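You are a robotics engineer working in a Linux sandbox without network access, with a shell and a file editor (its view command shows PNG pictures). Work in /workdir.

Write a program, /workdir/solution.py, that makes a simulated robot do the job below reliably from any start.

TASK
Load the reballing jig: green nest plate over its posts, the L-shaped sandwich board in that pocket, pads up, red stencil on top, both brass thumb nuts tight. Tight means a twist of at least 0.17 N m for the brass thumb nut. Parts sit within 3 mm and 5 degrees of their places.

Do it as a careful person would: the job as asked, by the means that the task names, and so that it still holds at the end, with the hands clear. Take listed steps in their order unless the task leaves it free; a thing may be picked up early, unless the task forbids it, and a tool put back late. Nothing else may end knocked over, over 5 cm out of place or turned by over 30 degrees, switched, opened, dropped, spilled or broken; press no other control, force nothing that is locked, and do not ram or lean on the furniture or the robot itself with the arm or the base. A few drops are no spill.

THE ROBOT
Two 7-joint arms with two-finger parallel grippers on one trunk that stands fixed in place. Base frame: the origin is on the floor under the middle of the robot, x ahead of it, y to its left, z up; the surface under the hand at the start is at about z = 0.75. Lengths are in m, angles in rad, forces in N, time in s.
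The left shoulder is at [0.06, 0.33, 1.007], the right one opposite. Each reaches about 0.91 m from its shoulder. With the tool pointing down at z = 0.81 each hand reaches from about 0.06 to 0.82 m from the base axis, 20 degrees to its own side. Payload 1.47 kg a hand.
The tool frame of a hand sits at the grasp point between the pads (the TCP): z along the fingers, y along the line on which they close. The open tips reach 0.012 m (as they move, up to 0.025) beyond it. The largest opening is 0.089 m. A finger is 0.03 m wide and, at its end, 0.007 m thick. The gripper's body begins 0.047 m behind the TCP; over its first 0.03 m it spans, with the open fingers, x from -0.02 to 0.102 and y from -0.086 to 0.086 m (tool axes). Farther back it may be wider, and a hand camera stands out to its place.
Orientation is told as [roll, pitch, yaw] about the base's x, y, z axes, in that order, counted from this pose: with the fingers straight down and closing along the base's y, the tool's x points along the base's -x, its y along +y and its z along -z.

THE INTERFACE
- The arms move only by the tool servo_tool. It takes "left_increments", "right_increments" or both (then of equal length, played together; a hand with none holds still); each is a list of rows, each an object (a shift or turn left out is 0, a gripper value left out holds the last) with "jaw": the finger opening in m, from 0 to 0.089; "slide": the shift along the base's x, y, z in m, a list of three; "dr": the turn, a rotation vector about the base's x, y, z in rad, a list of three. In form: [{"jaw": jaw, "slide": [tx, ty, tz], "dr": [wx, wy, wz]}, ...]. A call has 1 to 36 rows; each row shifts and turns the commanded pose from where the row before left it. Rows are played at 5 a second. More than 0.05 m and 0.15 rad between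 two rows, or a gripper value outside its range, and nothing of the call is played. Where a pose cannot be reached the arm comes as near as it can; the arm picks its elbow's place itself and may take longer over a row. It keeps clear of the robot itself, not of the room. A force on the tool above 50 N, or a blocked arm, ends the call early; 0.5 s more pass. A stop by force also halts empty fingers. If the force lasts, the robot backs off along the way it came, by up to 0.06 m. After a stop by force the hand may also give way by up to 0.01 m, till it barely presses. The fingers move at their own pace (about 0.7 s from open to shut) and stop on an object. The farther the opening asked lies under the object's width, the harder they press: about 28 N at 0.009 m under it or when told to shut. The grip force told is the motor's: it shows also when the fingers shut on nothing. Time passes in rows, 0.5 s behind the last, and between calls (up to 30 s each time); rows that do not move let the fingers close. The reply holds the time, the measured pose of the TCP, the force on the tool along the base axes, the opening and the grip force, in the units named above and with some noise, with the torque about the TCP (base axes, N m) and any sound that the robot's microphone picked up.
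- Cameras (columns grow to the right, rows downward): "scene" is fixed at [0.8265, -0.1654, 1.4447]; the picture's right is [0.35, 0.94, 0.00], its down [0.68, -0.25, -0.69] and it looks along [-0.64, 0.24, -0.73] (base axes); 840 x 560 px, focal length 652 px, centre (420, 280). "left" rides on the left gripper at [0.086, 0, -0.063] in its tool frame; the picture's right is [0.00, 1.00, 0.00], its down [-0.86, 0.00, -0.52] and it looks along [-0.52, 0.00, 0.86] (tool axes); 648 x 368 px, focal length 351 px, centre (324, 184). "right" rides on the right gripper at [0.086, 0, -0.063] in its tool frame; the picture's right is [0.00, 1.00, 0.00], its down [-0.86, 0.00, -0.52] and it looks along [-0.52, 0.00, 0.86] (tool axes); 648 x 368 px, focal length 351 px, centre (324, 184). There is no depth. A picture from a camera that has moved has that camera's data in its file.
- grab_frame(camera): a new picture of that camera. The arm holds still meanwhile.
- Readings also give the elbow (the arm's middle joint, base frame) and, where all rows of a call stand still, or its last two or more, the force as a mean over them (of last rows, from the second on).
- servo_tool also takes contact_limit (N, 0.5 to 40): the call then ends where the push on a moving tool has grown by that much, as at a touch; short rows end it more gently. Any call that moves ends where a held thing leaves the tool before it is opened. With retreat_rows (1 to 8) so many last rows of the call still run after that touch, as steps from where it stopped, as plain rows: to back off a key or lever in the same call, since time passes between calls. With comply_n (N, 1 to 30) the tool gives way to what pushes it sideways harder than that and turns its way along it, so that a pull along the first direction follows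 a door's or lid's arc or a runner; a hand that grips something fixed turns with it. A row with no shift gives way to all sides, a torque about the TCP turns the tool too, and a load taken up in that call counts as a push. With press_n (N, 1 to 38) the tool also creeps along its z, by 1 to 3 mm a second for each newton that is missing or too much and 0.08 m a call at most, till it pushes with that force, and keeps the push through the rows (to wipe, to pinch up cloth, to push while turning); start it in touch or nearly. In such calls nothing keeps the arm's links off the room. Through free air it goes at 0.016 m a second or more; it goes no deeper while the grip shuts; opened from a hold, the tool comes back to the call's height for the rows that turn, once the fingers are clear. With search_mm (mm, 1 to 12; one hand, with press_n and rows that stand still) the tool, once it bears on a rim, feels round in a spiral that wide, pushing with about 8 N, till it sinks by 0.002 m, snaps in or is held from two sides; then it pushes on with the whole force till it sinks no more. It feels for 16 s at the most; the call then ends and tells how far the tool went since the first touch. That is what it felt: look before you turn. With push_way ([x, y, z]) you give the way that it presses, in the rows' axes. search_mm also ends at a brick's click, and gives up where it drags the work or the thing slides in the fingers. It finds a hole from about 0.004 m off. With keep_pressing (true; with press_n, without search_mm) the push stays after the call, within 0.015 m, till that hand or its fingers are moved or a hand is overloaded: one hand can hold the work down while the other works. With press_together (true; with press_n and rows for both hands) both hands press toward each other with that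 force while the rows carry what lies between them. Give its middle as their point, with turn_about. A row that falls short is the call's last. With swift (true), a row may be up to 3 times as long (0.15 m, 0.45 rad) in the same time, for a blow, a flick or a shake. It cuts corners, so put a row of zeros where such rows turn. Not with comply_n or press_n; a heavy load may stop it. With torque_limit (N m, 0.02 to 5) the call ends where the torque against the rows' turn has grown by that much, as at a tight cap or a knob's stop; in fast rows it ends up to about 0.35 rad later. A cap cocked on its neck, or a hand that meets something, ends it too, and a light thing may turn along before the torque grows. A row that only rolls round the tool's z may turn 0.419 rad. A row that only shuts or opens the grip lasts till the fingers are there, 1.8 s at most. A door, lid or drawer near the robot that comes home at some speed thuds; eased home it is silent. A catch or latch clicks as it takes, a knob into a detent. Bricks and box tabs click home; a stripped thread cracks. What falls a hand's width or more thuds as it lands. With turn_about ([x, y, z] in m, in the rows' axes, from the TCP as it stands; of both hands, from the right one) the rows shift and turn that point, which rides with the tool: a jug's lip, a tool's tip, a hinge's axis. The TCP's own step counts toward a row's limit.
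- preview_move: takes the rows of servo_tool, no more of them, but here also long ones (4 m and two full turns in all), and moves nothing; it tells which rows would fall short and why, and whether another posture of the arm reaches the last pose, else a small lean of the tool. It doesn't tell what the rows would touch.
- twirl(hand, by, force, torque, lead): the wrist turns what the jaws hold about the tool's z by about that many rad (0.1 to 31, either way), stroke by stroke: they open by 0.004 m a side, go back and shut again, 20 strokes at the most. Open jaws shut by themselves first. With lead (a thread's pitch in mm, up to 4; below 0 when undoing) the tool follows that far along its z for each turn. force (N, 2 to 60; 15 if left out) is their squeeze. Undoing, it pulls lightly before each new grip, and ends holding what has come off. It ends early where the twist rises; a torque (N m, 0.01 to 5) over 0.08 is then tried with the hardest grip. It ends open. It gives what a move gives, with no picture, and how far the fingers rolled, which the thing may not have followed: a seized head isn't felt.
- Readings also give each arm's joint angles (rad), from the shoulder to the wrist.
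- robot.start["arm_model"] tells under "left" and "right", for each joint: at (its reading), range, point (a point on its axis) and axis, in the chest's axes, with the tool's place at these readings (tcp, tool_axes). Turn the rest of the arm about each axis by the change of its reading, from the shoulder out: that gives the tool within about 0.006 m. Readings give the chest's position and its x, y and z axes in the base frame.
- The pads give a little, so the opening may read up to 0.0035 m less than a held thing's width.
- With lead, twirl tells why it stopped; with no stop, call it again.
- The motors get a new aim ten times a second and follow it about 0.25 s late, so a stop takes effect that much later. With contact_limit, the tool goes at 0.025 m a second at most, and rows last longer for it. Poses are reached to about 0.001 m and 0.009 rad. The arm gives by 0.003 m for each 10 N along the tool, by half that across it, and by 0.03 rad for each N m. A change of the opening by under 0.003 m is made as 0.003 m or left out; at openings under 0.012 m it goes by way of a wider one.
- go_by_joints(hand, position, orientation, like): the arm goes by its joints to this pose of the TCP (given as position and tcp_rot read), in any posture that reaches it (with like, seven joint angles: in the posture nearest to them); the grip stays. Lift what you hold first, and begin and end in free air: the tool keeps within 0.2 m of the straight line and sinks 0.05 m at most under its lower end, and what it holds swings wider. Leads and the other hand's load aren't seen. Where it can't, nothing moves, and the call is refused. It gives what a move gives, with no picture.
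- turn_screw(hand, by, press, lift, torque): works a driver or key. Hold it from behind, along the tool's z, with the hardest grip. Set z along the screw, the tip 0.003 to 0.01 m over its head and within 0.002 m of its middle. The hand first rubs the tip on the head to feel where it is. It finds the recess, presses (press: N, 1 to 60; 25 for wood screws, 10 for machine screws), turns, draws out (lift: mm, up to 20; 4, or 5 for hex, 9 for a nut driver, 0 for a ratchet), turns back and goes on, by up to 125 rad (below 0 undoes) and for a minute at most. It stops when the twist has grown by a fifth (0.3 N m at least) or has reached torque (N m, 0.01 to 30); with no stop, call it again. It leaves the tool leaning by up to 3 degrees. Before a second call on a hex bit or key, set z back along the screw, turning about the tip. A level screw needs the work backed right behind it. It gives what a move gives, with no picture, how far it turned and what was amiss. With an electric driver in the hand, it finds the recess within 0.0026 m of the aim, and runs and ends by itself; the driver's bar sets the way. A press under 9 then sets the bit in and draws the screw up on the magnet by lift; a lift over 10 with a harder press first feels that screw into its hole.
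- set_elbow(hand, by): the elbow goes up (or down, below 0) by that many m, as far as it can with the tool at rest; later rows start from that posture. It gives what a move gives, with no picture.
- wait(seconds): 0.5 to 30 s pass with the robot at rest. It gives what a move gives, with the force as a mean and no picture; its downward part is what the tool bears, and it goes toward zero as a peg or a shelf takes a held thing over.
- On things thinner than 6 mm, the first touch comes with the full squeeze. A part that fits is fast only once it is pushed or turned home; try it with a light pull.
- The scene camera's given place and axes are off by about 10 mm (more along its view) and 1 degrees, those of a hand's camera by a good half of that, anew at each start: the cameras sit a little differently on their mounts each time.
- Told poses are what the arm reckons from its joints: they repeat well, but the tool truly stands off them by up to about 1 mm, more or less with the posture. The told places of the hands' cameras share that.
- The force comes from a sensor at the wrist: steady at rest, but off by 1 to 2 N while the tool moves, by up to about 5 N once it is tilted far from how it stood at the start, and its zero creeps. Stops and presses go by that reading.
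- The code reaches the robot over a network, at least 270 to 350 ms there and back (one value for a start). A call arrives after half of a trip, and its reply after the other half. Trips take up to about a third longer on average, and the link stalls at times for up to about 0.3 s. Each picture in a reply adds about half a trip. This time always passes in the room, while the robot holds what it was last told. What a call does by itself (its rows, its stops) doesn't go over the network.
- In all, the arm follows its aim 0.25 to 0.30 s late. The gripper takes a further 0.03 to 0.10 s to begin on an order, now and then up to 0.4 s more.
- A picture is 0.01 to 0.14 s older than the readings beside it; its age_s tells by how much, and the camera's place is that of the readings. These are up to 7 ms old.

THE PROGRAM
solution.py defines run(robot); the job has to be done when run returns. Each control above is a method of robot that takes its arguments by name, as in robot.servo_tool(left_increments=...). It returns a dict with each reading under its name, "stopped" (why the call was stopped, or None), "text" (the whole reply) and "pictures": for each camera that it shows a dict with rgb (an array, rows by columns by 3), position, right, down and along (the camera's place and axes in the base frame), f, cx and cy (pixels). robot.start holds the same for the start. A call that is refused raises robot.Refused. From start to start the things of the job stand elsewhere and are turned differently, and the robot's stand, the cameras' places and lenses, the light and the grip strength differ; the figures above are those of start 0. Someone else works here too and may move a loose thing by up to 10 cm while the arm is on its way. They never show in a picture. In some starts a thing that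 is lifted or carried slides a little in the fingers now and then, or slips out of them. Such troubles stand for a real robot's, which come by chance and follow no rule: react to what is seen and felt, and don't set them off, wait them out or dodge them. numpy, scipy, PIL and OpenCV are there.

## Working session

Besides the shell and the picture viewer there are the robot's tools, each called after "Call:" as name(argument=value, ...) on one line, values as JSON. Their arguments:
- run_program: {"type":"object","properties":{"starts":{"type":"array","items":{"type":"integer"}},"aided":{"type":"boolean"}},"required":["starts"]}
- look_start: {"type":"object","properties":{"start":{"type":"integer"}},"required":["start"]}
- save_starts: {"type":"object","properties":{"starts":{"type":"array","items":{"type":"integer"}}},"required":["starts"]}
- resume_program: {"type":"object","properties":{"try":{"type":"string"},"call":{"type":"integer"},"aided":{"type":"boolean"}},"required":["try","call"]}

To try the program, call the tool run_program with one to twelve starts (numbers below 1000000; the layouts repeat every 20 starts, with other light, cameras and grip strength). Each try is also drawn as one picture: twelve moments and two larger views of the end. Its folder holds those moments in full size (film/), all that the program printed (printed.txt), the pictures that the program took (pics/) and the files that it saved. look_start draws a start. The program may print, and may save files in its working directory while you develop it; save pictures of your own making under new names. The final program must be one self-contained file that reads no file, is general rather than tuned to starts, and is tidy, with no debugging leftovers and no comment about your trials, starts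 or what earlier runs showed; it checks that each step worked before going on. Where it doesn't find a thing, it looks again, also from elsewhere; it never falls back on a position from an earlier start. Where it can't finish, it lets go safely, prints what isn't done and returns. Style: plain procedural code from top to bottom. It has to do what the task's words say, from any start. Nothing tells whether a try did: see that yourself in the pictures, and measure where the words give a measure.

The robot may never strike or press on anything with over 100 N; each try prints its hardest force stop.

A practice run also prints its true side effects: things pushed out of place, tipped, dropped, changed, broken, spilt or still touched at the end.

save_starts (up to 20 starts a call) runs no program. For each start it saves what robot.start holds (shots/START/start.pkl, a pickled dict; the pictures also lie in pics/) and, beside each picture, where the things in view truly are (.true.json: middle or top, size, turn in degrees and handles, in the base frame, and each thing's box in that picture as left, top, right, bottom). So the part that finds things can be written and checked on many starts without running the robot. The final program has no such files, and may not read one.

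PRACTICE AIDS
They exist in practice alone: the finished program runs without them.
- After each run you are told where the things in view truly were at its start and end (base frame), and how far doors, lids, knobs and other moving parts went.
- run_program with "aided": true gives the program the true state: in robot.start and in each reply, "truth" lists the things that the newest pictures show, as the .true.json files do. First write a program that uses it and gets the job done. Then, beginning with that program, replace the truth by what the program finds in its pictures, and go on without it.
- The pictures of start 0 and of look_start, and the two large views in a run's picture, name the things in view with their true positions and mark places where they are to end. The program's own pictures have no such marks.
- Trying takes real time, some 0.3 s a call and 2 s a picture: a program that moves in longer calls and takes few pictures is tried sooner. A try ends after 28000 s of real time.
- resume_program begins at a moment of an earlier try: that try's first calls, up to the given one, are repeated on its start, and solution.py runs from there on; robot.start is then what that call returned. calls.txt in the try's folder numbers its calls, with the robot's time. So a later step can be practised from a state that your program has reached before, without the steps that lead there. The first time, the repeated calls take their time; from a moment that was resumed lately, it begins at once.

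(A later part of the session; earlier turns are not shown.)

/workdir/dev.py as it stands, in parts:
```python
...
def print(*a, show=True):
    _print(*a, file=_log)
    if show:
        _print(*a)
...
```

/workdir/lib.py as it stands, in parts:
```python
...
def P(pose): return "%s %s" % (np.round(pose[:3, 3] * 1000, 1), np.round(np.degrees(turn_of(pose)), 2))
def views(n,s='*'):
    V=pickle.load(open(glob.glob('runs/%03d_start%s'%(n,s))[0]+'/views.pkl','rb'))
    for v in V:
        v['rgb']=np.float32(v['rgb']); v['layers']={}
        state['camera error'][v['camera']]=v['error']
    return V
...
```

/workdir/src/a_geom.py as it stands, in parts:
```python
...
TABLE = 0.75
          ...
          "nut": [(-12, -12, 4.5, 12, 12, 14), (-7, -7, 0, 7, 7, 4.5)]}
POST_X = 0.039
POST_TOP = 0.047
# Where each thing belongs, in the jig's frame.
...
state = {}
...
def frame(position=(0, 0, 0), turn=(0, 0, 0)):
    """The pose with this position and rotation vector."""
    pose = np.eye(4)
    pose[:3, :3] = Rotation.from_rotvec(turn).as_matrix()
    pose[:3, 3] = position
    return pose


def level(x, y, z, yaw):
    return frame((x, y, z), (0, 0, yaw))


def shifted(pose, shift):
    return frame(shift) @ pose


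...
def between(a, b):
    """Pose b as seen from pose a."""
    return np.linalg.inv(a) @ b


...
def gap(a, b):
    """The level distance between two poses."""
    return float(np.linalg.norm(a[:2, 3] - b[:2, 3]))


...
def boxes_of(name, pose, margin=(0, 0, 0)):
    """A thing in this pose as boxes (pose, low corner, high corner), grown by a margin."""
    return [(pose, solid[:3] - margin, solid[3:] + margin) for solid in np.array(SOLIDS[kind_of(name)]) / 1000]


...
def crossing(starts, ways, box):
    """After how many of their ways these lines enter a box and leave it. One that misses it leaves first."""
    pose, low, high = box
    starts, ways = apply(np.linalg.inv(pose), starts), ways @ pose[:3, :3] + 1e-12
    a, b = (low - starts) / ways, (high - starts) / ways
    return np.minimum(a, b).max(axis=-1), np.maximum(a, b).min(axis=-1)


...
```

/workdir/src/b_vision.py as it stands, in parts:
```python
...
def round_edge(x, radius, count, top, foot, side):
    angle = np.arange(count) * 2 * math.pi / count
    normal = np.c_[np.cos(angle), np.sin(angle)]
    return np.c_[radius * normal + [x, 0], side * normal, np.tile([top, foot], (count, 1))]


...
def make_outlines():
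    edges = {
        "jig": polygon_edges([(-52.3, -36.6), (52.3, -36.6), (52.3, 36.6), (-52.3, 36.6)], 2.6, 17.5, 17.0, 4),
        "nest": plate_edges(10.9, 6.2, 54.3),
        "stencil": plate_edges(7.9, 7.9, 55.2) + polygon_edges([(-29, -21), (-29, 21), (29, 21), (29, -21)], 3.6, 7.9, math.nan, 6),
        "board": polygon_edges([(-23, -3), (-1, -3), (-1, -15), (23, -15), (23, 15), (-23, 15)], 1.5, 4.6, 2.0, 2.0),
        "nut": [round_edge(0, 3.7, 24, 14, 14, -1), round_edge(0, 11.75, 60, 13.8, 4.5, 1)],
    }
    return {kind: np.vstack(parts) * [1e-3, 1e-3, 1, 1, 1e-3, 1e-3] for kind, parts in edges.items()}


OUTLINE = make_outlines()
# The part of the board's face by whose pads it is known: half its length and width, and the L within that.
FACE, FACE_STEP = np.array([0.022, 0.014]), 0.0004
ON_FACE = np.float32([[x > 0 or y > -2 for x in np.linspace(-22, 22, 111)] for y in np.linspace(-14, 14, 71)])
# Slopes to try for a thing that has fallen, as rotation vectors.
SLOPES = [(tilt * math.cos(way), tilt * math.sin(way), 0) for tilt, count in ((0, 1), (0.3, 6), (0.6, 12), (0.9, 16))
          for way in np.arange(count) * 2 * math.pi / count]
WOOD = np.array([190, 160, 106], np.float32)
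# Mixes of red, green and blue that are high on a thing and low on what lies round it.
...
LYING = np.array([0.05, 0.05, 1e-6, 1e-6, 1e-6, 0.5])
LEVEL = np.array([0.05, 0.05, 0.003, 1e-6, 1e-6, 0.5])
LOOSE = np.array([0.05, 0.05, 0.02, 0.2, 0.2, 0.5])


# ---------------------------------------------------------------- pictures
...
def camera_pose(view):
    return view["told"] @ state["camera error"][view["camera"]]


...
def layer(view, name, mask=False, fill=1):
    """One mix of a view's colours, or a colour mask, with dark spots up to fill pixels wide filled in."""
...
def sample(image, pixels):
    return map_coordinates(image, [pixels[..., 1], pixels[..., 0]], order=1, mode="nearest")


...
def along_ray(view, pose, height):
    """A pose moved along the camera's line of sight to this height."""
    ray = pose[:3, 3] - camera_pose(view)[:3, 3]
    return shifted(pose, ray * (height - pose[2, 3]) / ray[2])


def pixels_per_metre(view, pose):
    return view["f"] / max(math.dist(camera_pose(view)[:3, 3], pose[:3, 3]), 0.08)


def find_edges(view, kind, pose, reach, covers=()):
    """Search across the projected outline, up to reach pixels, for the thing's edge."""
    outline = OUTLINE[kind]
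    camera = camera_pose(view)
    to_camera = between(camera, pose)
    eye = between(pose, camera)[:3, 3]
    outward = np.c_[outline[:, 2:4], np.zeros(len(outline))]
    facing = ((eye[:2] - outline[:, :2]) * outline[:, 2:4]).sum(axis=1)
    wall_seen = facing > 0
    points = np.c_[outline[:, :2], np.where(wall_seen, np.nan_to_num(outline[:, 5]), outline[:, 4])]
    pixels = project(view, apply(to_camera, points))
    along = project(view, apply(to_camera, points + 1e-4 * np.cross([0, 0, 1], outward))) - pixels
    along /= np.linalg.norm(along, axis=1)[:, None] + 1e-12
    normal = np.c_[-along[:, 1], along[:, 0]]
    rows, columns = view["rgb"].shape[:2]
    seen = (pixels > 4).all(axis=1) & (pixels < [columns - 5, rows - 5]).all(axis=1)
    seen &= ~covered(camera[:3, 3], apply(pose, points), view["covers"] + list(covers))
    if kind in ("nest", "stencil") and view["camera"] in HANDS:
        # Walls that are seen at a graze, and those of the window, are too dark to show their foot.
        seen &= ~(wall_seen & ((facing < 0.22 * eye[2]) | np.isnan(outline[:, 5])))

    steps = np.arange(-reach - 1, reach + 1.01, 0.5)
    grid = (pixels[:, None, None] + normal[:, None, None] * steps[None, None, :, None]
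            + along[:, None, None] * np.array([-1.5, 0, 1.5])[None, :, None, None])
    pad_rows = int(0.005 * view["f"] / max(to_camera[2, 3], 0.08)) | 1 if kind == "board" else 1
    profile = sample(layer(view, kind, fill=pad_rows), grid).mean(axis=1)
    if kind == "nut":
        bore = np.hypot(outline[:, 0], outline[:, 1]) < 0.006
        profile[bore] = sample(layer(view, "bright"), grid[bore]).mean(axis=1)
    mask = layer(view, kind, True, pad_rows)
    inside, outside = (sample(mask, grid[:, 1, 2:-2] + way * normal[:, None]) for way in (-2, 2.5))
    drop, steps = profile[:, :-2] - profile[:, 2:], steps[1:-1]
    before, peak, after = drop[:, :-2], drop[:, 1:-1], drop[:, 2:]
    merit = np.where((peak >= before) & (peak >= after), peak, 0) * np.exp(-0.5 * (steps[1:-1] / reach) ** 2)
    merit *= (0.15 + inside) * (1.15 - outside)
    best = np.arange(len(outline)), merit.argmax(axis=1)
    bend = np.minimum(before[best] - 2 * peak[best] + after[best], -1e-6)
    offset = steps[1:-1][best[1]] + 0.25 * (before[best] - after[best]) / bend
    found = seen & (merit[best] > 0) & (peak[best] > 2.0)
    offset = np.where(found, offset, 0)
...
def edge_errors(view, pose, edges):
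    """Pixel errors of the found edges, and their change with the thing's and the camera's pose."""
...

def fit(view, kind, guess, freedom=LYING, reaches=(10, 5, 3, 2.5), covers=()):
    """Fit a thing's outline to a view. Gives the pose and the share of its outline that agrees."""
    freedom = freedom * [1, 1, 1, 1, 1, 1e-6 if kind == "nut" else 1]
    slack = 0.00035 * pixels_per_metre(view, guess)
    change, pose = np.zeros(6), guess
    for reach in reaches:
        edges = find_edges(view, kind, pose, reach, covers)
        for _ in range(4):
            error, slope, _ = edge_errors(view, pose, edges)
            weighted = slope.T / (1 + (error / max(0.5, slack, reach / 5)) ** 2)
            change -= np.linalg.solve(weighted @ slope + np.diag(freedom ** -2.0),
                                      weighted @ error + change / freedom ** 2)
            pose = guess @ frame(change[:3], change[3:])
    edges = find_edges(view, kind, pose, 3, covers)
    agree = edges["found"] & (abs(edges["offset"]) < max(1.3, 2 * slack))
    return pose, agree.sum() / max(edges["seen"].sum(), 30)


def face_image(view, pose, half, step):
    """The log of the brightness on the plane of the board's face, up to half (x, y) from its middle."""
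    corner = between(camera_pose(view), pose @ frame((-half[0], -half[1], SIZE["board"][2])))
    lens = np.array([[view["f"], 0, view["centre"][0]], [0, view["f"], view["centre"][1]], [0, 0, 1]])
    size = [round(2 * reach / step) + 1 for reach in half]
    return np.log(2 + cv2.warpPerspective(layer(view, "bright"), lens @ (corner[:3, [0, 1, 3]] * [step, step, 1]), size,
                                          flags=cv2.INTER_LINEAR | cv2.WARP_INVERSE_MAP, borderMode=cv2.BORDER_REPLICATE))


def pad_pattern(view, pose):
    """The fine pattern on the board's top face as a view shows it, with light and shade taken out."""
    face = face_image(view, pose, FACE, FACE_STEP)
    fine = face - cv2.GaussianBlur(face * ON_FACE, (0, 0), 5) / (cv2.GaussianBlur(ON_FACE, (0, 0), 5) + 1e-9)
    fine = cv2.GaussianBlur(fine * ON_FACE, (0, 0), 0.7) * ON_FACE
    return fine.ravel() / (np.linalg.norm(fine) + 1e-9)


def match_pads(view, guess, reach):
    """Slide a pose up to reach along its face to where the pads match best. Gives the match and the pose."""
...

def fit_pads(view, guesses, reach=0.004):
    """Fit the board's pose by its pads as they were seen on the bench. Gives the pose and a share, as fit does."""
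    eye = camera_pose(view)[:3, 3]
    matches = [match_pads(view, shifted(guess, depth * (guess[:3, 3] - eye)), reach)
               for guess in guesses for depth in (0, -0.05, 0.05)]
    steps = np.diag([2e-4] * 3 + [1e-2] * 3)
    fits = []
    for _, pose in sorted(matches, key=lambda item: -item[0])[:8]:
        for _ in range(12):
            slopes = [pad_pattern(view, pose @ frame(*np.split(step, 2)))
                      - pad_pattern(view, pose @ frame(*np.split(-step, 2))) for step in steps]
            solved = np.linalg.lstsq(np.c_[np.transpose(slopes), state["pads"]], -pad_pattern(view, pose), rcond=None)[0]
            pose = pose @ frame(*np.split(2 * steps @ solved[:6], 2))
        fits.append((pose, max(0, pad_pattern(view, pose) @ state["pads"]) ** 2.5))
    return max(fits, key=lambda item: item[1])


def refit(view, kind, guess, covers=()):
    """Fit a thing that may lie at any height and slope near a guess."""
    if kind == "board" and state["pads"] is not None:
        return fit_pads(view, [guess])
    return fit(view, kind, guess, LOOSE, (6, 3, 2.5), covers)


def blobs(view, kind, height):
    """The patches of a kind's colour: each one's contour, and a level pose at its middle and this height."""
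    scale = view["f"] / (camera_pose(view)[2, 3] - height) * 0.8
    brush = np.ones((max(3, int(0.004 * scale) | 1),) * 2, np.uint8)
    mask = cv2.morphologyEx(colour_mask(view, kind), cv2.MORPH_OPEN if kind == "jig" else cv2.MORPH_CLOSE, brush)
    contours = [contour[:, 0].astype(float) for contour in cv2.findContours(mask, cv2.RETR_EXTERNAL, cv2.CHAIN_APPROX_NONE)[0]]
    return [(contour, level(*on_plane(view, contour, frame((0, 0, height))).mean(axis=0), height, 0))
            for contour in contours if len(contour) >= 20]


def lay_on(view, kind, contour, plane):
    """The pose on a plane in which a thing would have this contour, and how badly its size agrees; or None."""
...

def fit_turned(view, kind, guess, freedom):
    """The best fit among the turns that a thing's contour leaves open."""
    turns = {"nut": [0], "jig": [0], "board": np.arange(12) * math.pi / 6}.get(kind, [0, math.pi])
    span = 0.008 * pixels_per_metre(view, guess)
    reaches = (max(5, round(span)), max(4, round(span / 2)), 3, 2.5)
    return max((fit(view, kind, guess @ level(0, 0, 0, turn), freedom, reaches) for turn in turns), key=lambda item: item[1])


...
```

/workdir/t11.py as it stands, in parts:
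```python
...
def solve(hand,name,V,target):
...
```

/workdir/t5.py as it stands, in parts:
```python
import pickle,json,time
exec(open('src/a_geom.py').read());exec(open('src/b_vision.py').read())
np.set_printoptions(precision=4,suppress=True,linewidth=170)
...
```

View /workdir/v/a.png

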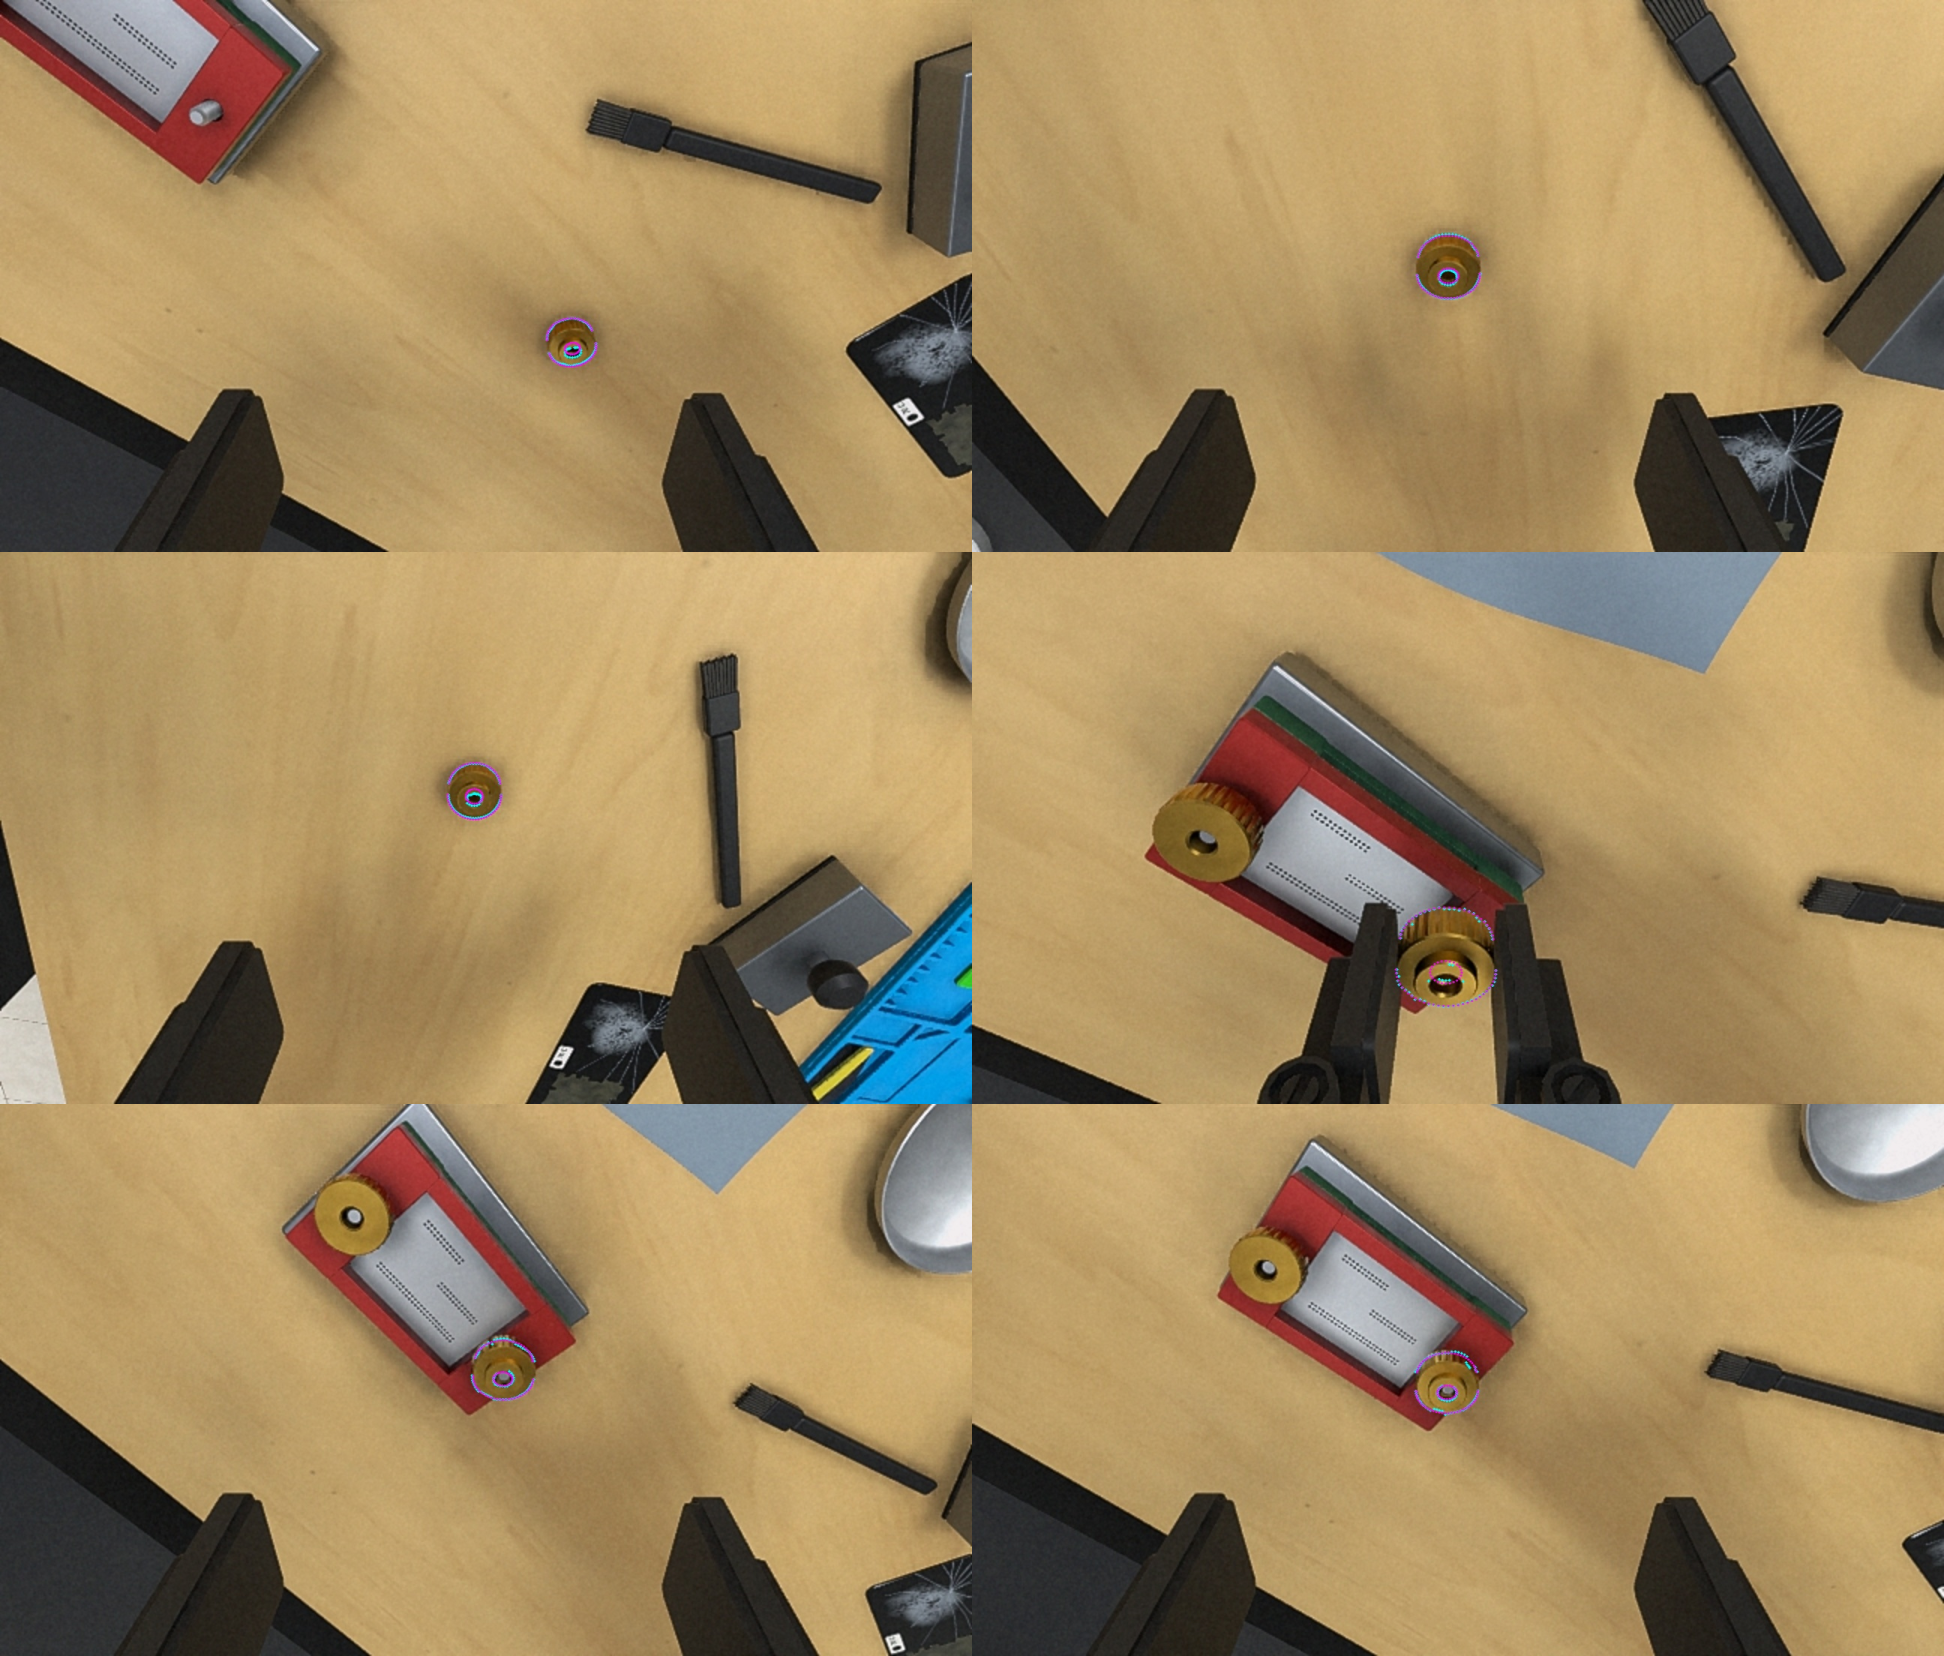

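```bash
cd /workdir && cp -r src src_v3 && grep -h "in hand nut" runs/019*/debug.txt runs/020_start100[12]/debug.txt | sed 's/.*share/share/' | cut -c1-11 | sort | uniq -c | tr '\n' ' '; echo; grep -h "lowered nut" runs/019*/debug.txt runs/020_start100[12]/debug.txt | awk '{print $NF}' | tr '\n' ' '; echo;  grep -h "nut height" runs/019*/debug.txt | cut -c1-140
python - <<'E'
import re
def sub(path, old, new, count=1):
    s=open(path).read()
    assert s.count(old)>=1, (path, old)
    assert count!=1 or s.count(old)==1, (path, old, s.count(old))
    open(path,'w').write(s.replace(old,new))
def cut(path, start, end, new):
    s=open(path).read()
    i=s.index(start); j=s.index(end,i) if end else len(s)
    open(path,'w').write(s[:i]+new+s[j:])

b='src/b_vision.py'
sub(b,'''        "nut": [round_edge(0, 3.7, 24, 14, 14, -1), round_edge(0, 11.75, 60, 13.8, 4.5, 1)],
''','''        "nut": [round_edge(0, 3.7, 24, 14, 14, -1), round_edge(0, 11.75, 60, 13.8, 4.5, 1)],
        "nut from below": [round_edge(0, 3.7, 24, 0, 0, -1), round_edge(0, 11.75, 60, 4.7, 14, 1)],
''')
sub(b,'''# Slopes to try for a thing that has fallen, as rotation vectors.
SLOPES = [(tilt * math.cos(way), tilt * math.sin(way), 0) for tilt, count in ((0, 1), (0.3, 6), (0.6, 12), (0.9, 16))
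          for way in np.arange(count) * 2 * math.pi / count]
''','''# Slopes to try for a thing that has fallen, as rotation vectors; a nut may lie any way up.
SLOPES = slopes(((0, 1), (0.3, 6), (0.6, 12), (0.9, 16)))
NUT_SLOPES = slopes(((0, 1), (0.4, 6), (0.8, 10), (1.2, 12), (1.57, 16), (2.1, 10), (2.6, 6), (math.pi, 1)))
''')
sub(b,'''OUTLINE = make_outlines()
''','''def slopes(rings):
    return [(tilt * math.cos(way), tilt * math.sin(way), 0) for tilt, count in rings
            for way in np.arange(count) * 2 * math.pi / count]


OUTLINE = make_outlines()
''')
sub(b,'''LOOSE = np.array([0.05, 0.05, 0.02, 0.2, 0.2, 0.5])
''','''LOOSE = np.array([0.05, 0.05, 0.02, 0.2, 0.2, 0.5])
SHIFTED = np.array([0.003, 0.003, 0.003, 1e-6, 1e-6, 0.02])
''')
sub(b,'''    outline = OUTLINE[kind]
    camera = camera_pose(view)
    to_camera = between(camera, pose)
    eye = between(pose, camera)[:3, 3]
''','''    camera = camera_pose(view)
    to_camera = between(camera, pose)
    eye = between(pose, camera)[:3, 3]
    below = kind == "nut" and eye[2] < MIDDLE["nut"]
    outline = OUTLINE["nut from below" if below else kind]
''')
sub(b,'''    normal = np.c_[-along[:, 1], along[:, 0]]
''','''    normal = np.c_[-along[:, 1], along[:, 0]] * (-1 if below else 1)
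''')
sub(b,'''        profile[bore] = sample(layer(view, "bright"), grid[bore]).mean(axis=1)
''','''        profile[bore] = sample(layer(view, "bright"), grid[bore]).mean(axis=1)
        # The rim shows no edge where the collar lies in line with it.
        seen &= bore | np.greater(*crossing(eye, points - eye, boxes_of(kind, np.eye(4))[1]))
''')
cut(b,'def fit(view','def face_image','''def fit(views, kind, guess, freedom=LYING, reaches=(10, 5, 3, 2.5), covers=()):
    """Fit a thing's outline to one or more views. Gives the pose and the share of its outline that agrees."""
    freedom = freedom * [1, 1, 1, 1, 1, 1e-6 if kind == "nut" else 1]
    slack = 0.00035 * pixels_per_metre(views[0], guess)
    change, pose = np.zeros(6), guess
    for reach in reaches:
        seen = [(view, find_edges(view, kind, pose, reach, covers)) for view in views]
        for _ in range(4):
            error, slope, _ = map(np.concatenate, zip(*(edge_errors(view, pose, edges) for view, edges in seen)))
            weighted = slope.T / (1 + (error / max(0.5, slack, reach / 5)) ** 2)
            change -= np.linalg.solve(weighted @ slope + np.diag(freedom ** -2.0),
                                      weighted @ error + change / freedom ** 2)
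            pose = guess @ frame(change[:3], change[3:])
    seen = [find_edges(view, kind, pose, 3, covers) for view in views]
    agreed = sum((edges["found"] & (abs(edges["offset"]) < max(1.3, 2 * slack))).sum() for edges in seen)
    return pose, agreed / sum(max(edges["seen"].sum(), 30) for edges in seen)


def best_fit(fits):
    return max(fits, key=lambda item: item[1], default=(None, 0))


''')
cut(b,'def fit_pads','def blobs','''def fit_pads(view, guesses, reach=0.004):
    """Fit the board's pose by its pads as they were seen on the bench. Gives the pose and a share, as fit does."""
    eye = camera_pose(view)[:3, 3]
    matches = [match_pads(view, shifted(guess, depth * (guess[:3, 3] - eye)), reach)
               for guess in guesses for depth in ((0, -0.05, 0.05) if len(guesses) < 10 else (0,))]
    steps = np.diag([2e-4] * 3 + [1e-2] * 3)
    fits = []
    for _, pose in sorted(matches, key=lambda item: -item[0])[:8]:
        for _ in range(12):
            changes = [pad_pattern(view, pose @ frame(*np.split(step, 2)))
                       - pad_pattern(view, pose @ frame(*np.split(-step, 2))) for step in steps]
            solved = np.linalg.lstsq(np.c_[np.transpose(changes), state["pads"]], -pad_pattern(view, pose), rcond=None)[0]
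            pose = pose @ frame(*np.split(2 * steps @ solved[:6], 2))
        fits.append((pose, max(0, pad_pattern(view, pose) @ state["pads"]) ** 2.5))
    return best_fit(fits)


def triangulate(views, fits):
    """One pose and share from a fit in each view: turned like the best, and where the lines of sight meet."""
    pose, share = best_fit(fits)
    good = [(camera_pose(view)[:3, 3], own[:3, 3]) for view, (own, agreed) in zip(views, fits) if agreed > share / 2]
    if len(good) < 2:
        return pose, share / 2
    across = [np.eye(3) - np.outer(point - eye, point - eye) / math.dist(point, eye) ** 2 for eye, point in good]
    place = np.linalg.solve(sum(across), sum(part @ eye for part, (eye, _) in zip(across, good)))
    return shifted(pose, place - pose[:3, 3]), share


''')
cut(b,'def fit_turned',None,'''def fit_turned(views, kind, guess, freedom):
    """The best fit among the turns that a thing's contour leaves open."""
    turns = {"nut": [0], "jig": [0], "board": np.arange(12) * math.pi / 6}.get(kind, [0, math.pi])
    span = 0.008 * pixels_per_metre(views[0], guess)
    reaches = (max(5, round(span)), max(4, round(span / 2)), 3, 2.5)
    return best_fit(fit(views, kind, guess @ level(0, 0, 0, turn), freedom, reaches) for turn in turns)


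def detect(view, kind, height):
    """Every thing of this kind that a view shows lying level at this height, as (pose, share)."""
    laid = [lay_on(view, kind, contour, middle) for contour, middle in blobs(view, kind, height)]
    fits = [fit_turned([view], kind, guess, LEVEL) for _, guess in filter(None, laid)]
    return [(along_ray(view, pose, height), share) for pose, share in fits]


def matched_blobs(views, kind):
    """The patches of a kind's colour that several views show, as (view, contour, level pose at the middle)."""
    patches = [(view, contour, middle) for view in views for contour, middle in blobs(view, kind, TABLE)]
    matched = []
    for view, contour, middle in patches:
        heights = TABLE + np.arange(0.002, 0.07, 0.002)
        misses = [sum(min([0.02] + [gap(along_ray(view, middle, height), along_ray(other, place, height))
                                    for seen_in, _, place in patches if seen_in is other]) for other in views)
                  for height in heights]
        if min(misses) < 0.03:
            matched.append((view, contour, along_ray(view, middle, heights[np.argmin(misses)])))
    return matched


def detect_askew(views, kind, covers=()):
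    """The things of this kind that views from several sides show at any slope and height, as (pose, share)."""
    found = []
    for view, contour, middle in matched_blobs(views, kind):
        planes = [middle @ frame(turn=slope) @ frame((0, 0, -MIDDLE[kind])) for slope in SLOPES]
        laid = sorted(filter(None, (lay_on(view, kind, contour, plane) for plane in planes)), key=lambda item: item[0])
        if not laid or any(share > 0.8 and gap(pose, middle) < 0.015 for pose, share in found):
            continue
        if kind == "nut":
            guesses = [middle @ frame(turn=slope) @ frame((0, 0, -MIDDLE[kind])) for slope in NUT_SLOPES]
            found.append(best_fit(fit(views, kind, guess, LOOSE, (8, 4, 2.5), covers) for guess in guesses))
        elif kind == "board" and state["pads"] is not None:
            guesses = [plane @ level(0, 0, 0, yaw) for plane in planes for yaw in np.arange(48) * math.pi / 24]
            pose, _ = fit_pads(view, guesses, 0.016)
            found.append(triangulate(views, [fit_pads(other, [pose], 0.008) for other in views]))
        else:
            found.append(best_fit(fit_turned(views, kind, guess, LOOSE) for _, guess in laid[:12]))
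    return found
''')
a='src/a_geom.py'
sub(a,'''POST_X = 0.039
''','''# The height of the middle of what the fingers grip, in each kind's frame.
MIDDLE = {"jig": 0.009, "nest": 0.0055, "board": 0.0023, "stencil": 0.004, "nut": 0.00925}
POST_X = 0.039
''')
E
cat > t20.py <<'E'
import sys,time
exec(open('lib.py').read())
V=views(20,1003)
state['pads']=None
for i,v in enumerate(V):
    if v['camera']!='scene' and 660<v['time']<745: print(i,v['camera'],round(v['time']),P(v['hand']))
E
python t20.py
```

```text
      1 share 0.86        2 share 0.87        2 share 0.88        2 share 0.89        8 share 0.90        6 share 0.92        6 share 0.93        5 share 0.94        1 share 0.95        1 share 0.96        1 share 0.99  
-0.0005 0.0003 0.0 0.0001 0.0032 0.0027 0.0027 0.0008 0.0003 
[415] #53 nut height nut 1 left [464.3 -41.9 792.2] [ 0.   -0.   89.76] share 0.87 | [-0.   0.8 -0.6] [-0. -0. -0.]
[587] #59 nut height nut 1 left [462.5 -41.9 786.2] [-0.   -0.   90.76] share 0.80 | [-0.   0.9 -0.8] [-0. -0.  0.]
[628] #69 nut height nut 2 left [ 463.2 -121.1  792.9] [-0.    0.   88.77] share 0.89 | [ 0.1 -1.3  0.1] [ 0.  0. -0.]
[803] #75 nut height nut 2 left [ 461.6 -121.2  786.6] [ 0.    0.   87.47] share 0.88 | [ 0.  -1.  -0.4] [0. 0. 0.]
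[313] #36 nut height nut 1 left [464.8 110.7 792.7] [-0.   -0.   89.49] share 0.86 | [-0.   0.8 -0.1] [-0. -0. -0.]
[527] #43 nut height nut 1 left [462.9 113.1 787. ] [-0.   -0.   90.41] share 0.82 | [-0.   0.4  0. ] [-0. -0.  0.]
[580] #55 nut height nut 2 right [464.1  33.9 793.2] [-0.   -0.   90.61] share 0.87 | [-0.   0.2  0.4] [-0. -0. -0.]
[778] #62 nut height nut 2 right [463.   34.1 787.2] [-0.   -0.   90.31] share 0.83 | [-0.   0.3  0.2] [-0. -0.  0.]
[447] #52 nut height nut 1 left [674.4  42.6 793.4] [-0.    0.   90.49] share 0.85 | [0.1 0.1 0.6] [-0.  0.  0.]
[619] #58 nut height nut 1 left [674.3  43.4 787.6] [-0.   -0.   90.32] share 0.74 | [ 0.  -0.1  0.6] [-0.  0.  0.]
[700] #72 nut height nut 2 right [673.4 -33.8 792.6] [-0.   -0.   90.16] share 0.82 | [ 0.   1.  -0.2] [-0.  0.  0.]
[890] #78 nut height nut 2 right [673.2 -34.  786.3] [-0.    0.   89.84] share 0.88 | [ 0.1  0.9 -0.7] [-0.  0.  0.]
62 right 670 [ 447.6 -115.8  899.8] [  -0.07   -0.03 -134.82]
63 right 676 [ 429.2 -194.4  859.9] [  -0.18    0.02 -100.32]
64 right 678 [ 426.8 -184.2  899.9] [  0.18  -0.18 -90.07]
65 right 684 [ 426.  -202.2  801.5] [  0.2   -0.15 -75.  ]
66 right 709 [ 441.6 -211.3  900. ] [  0.15  -0.04 147.88]
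67 left 720 [432.2  13.9 900.4] [  0.     0.   156.19]
68 right 730 [ 423.7 -186.4  899.3] [  0.17  -0.29 -75.11]
69 right 735 [ 426.1 -201.9  801. ] [  0.16   0.42 -74.6 ]
```

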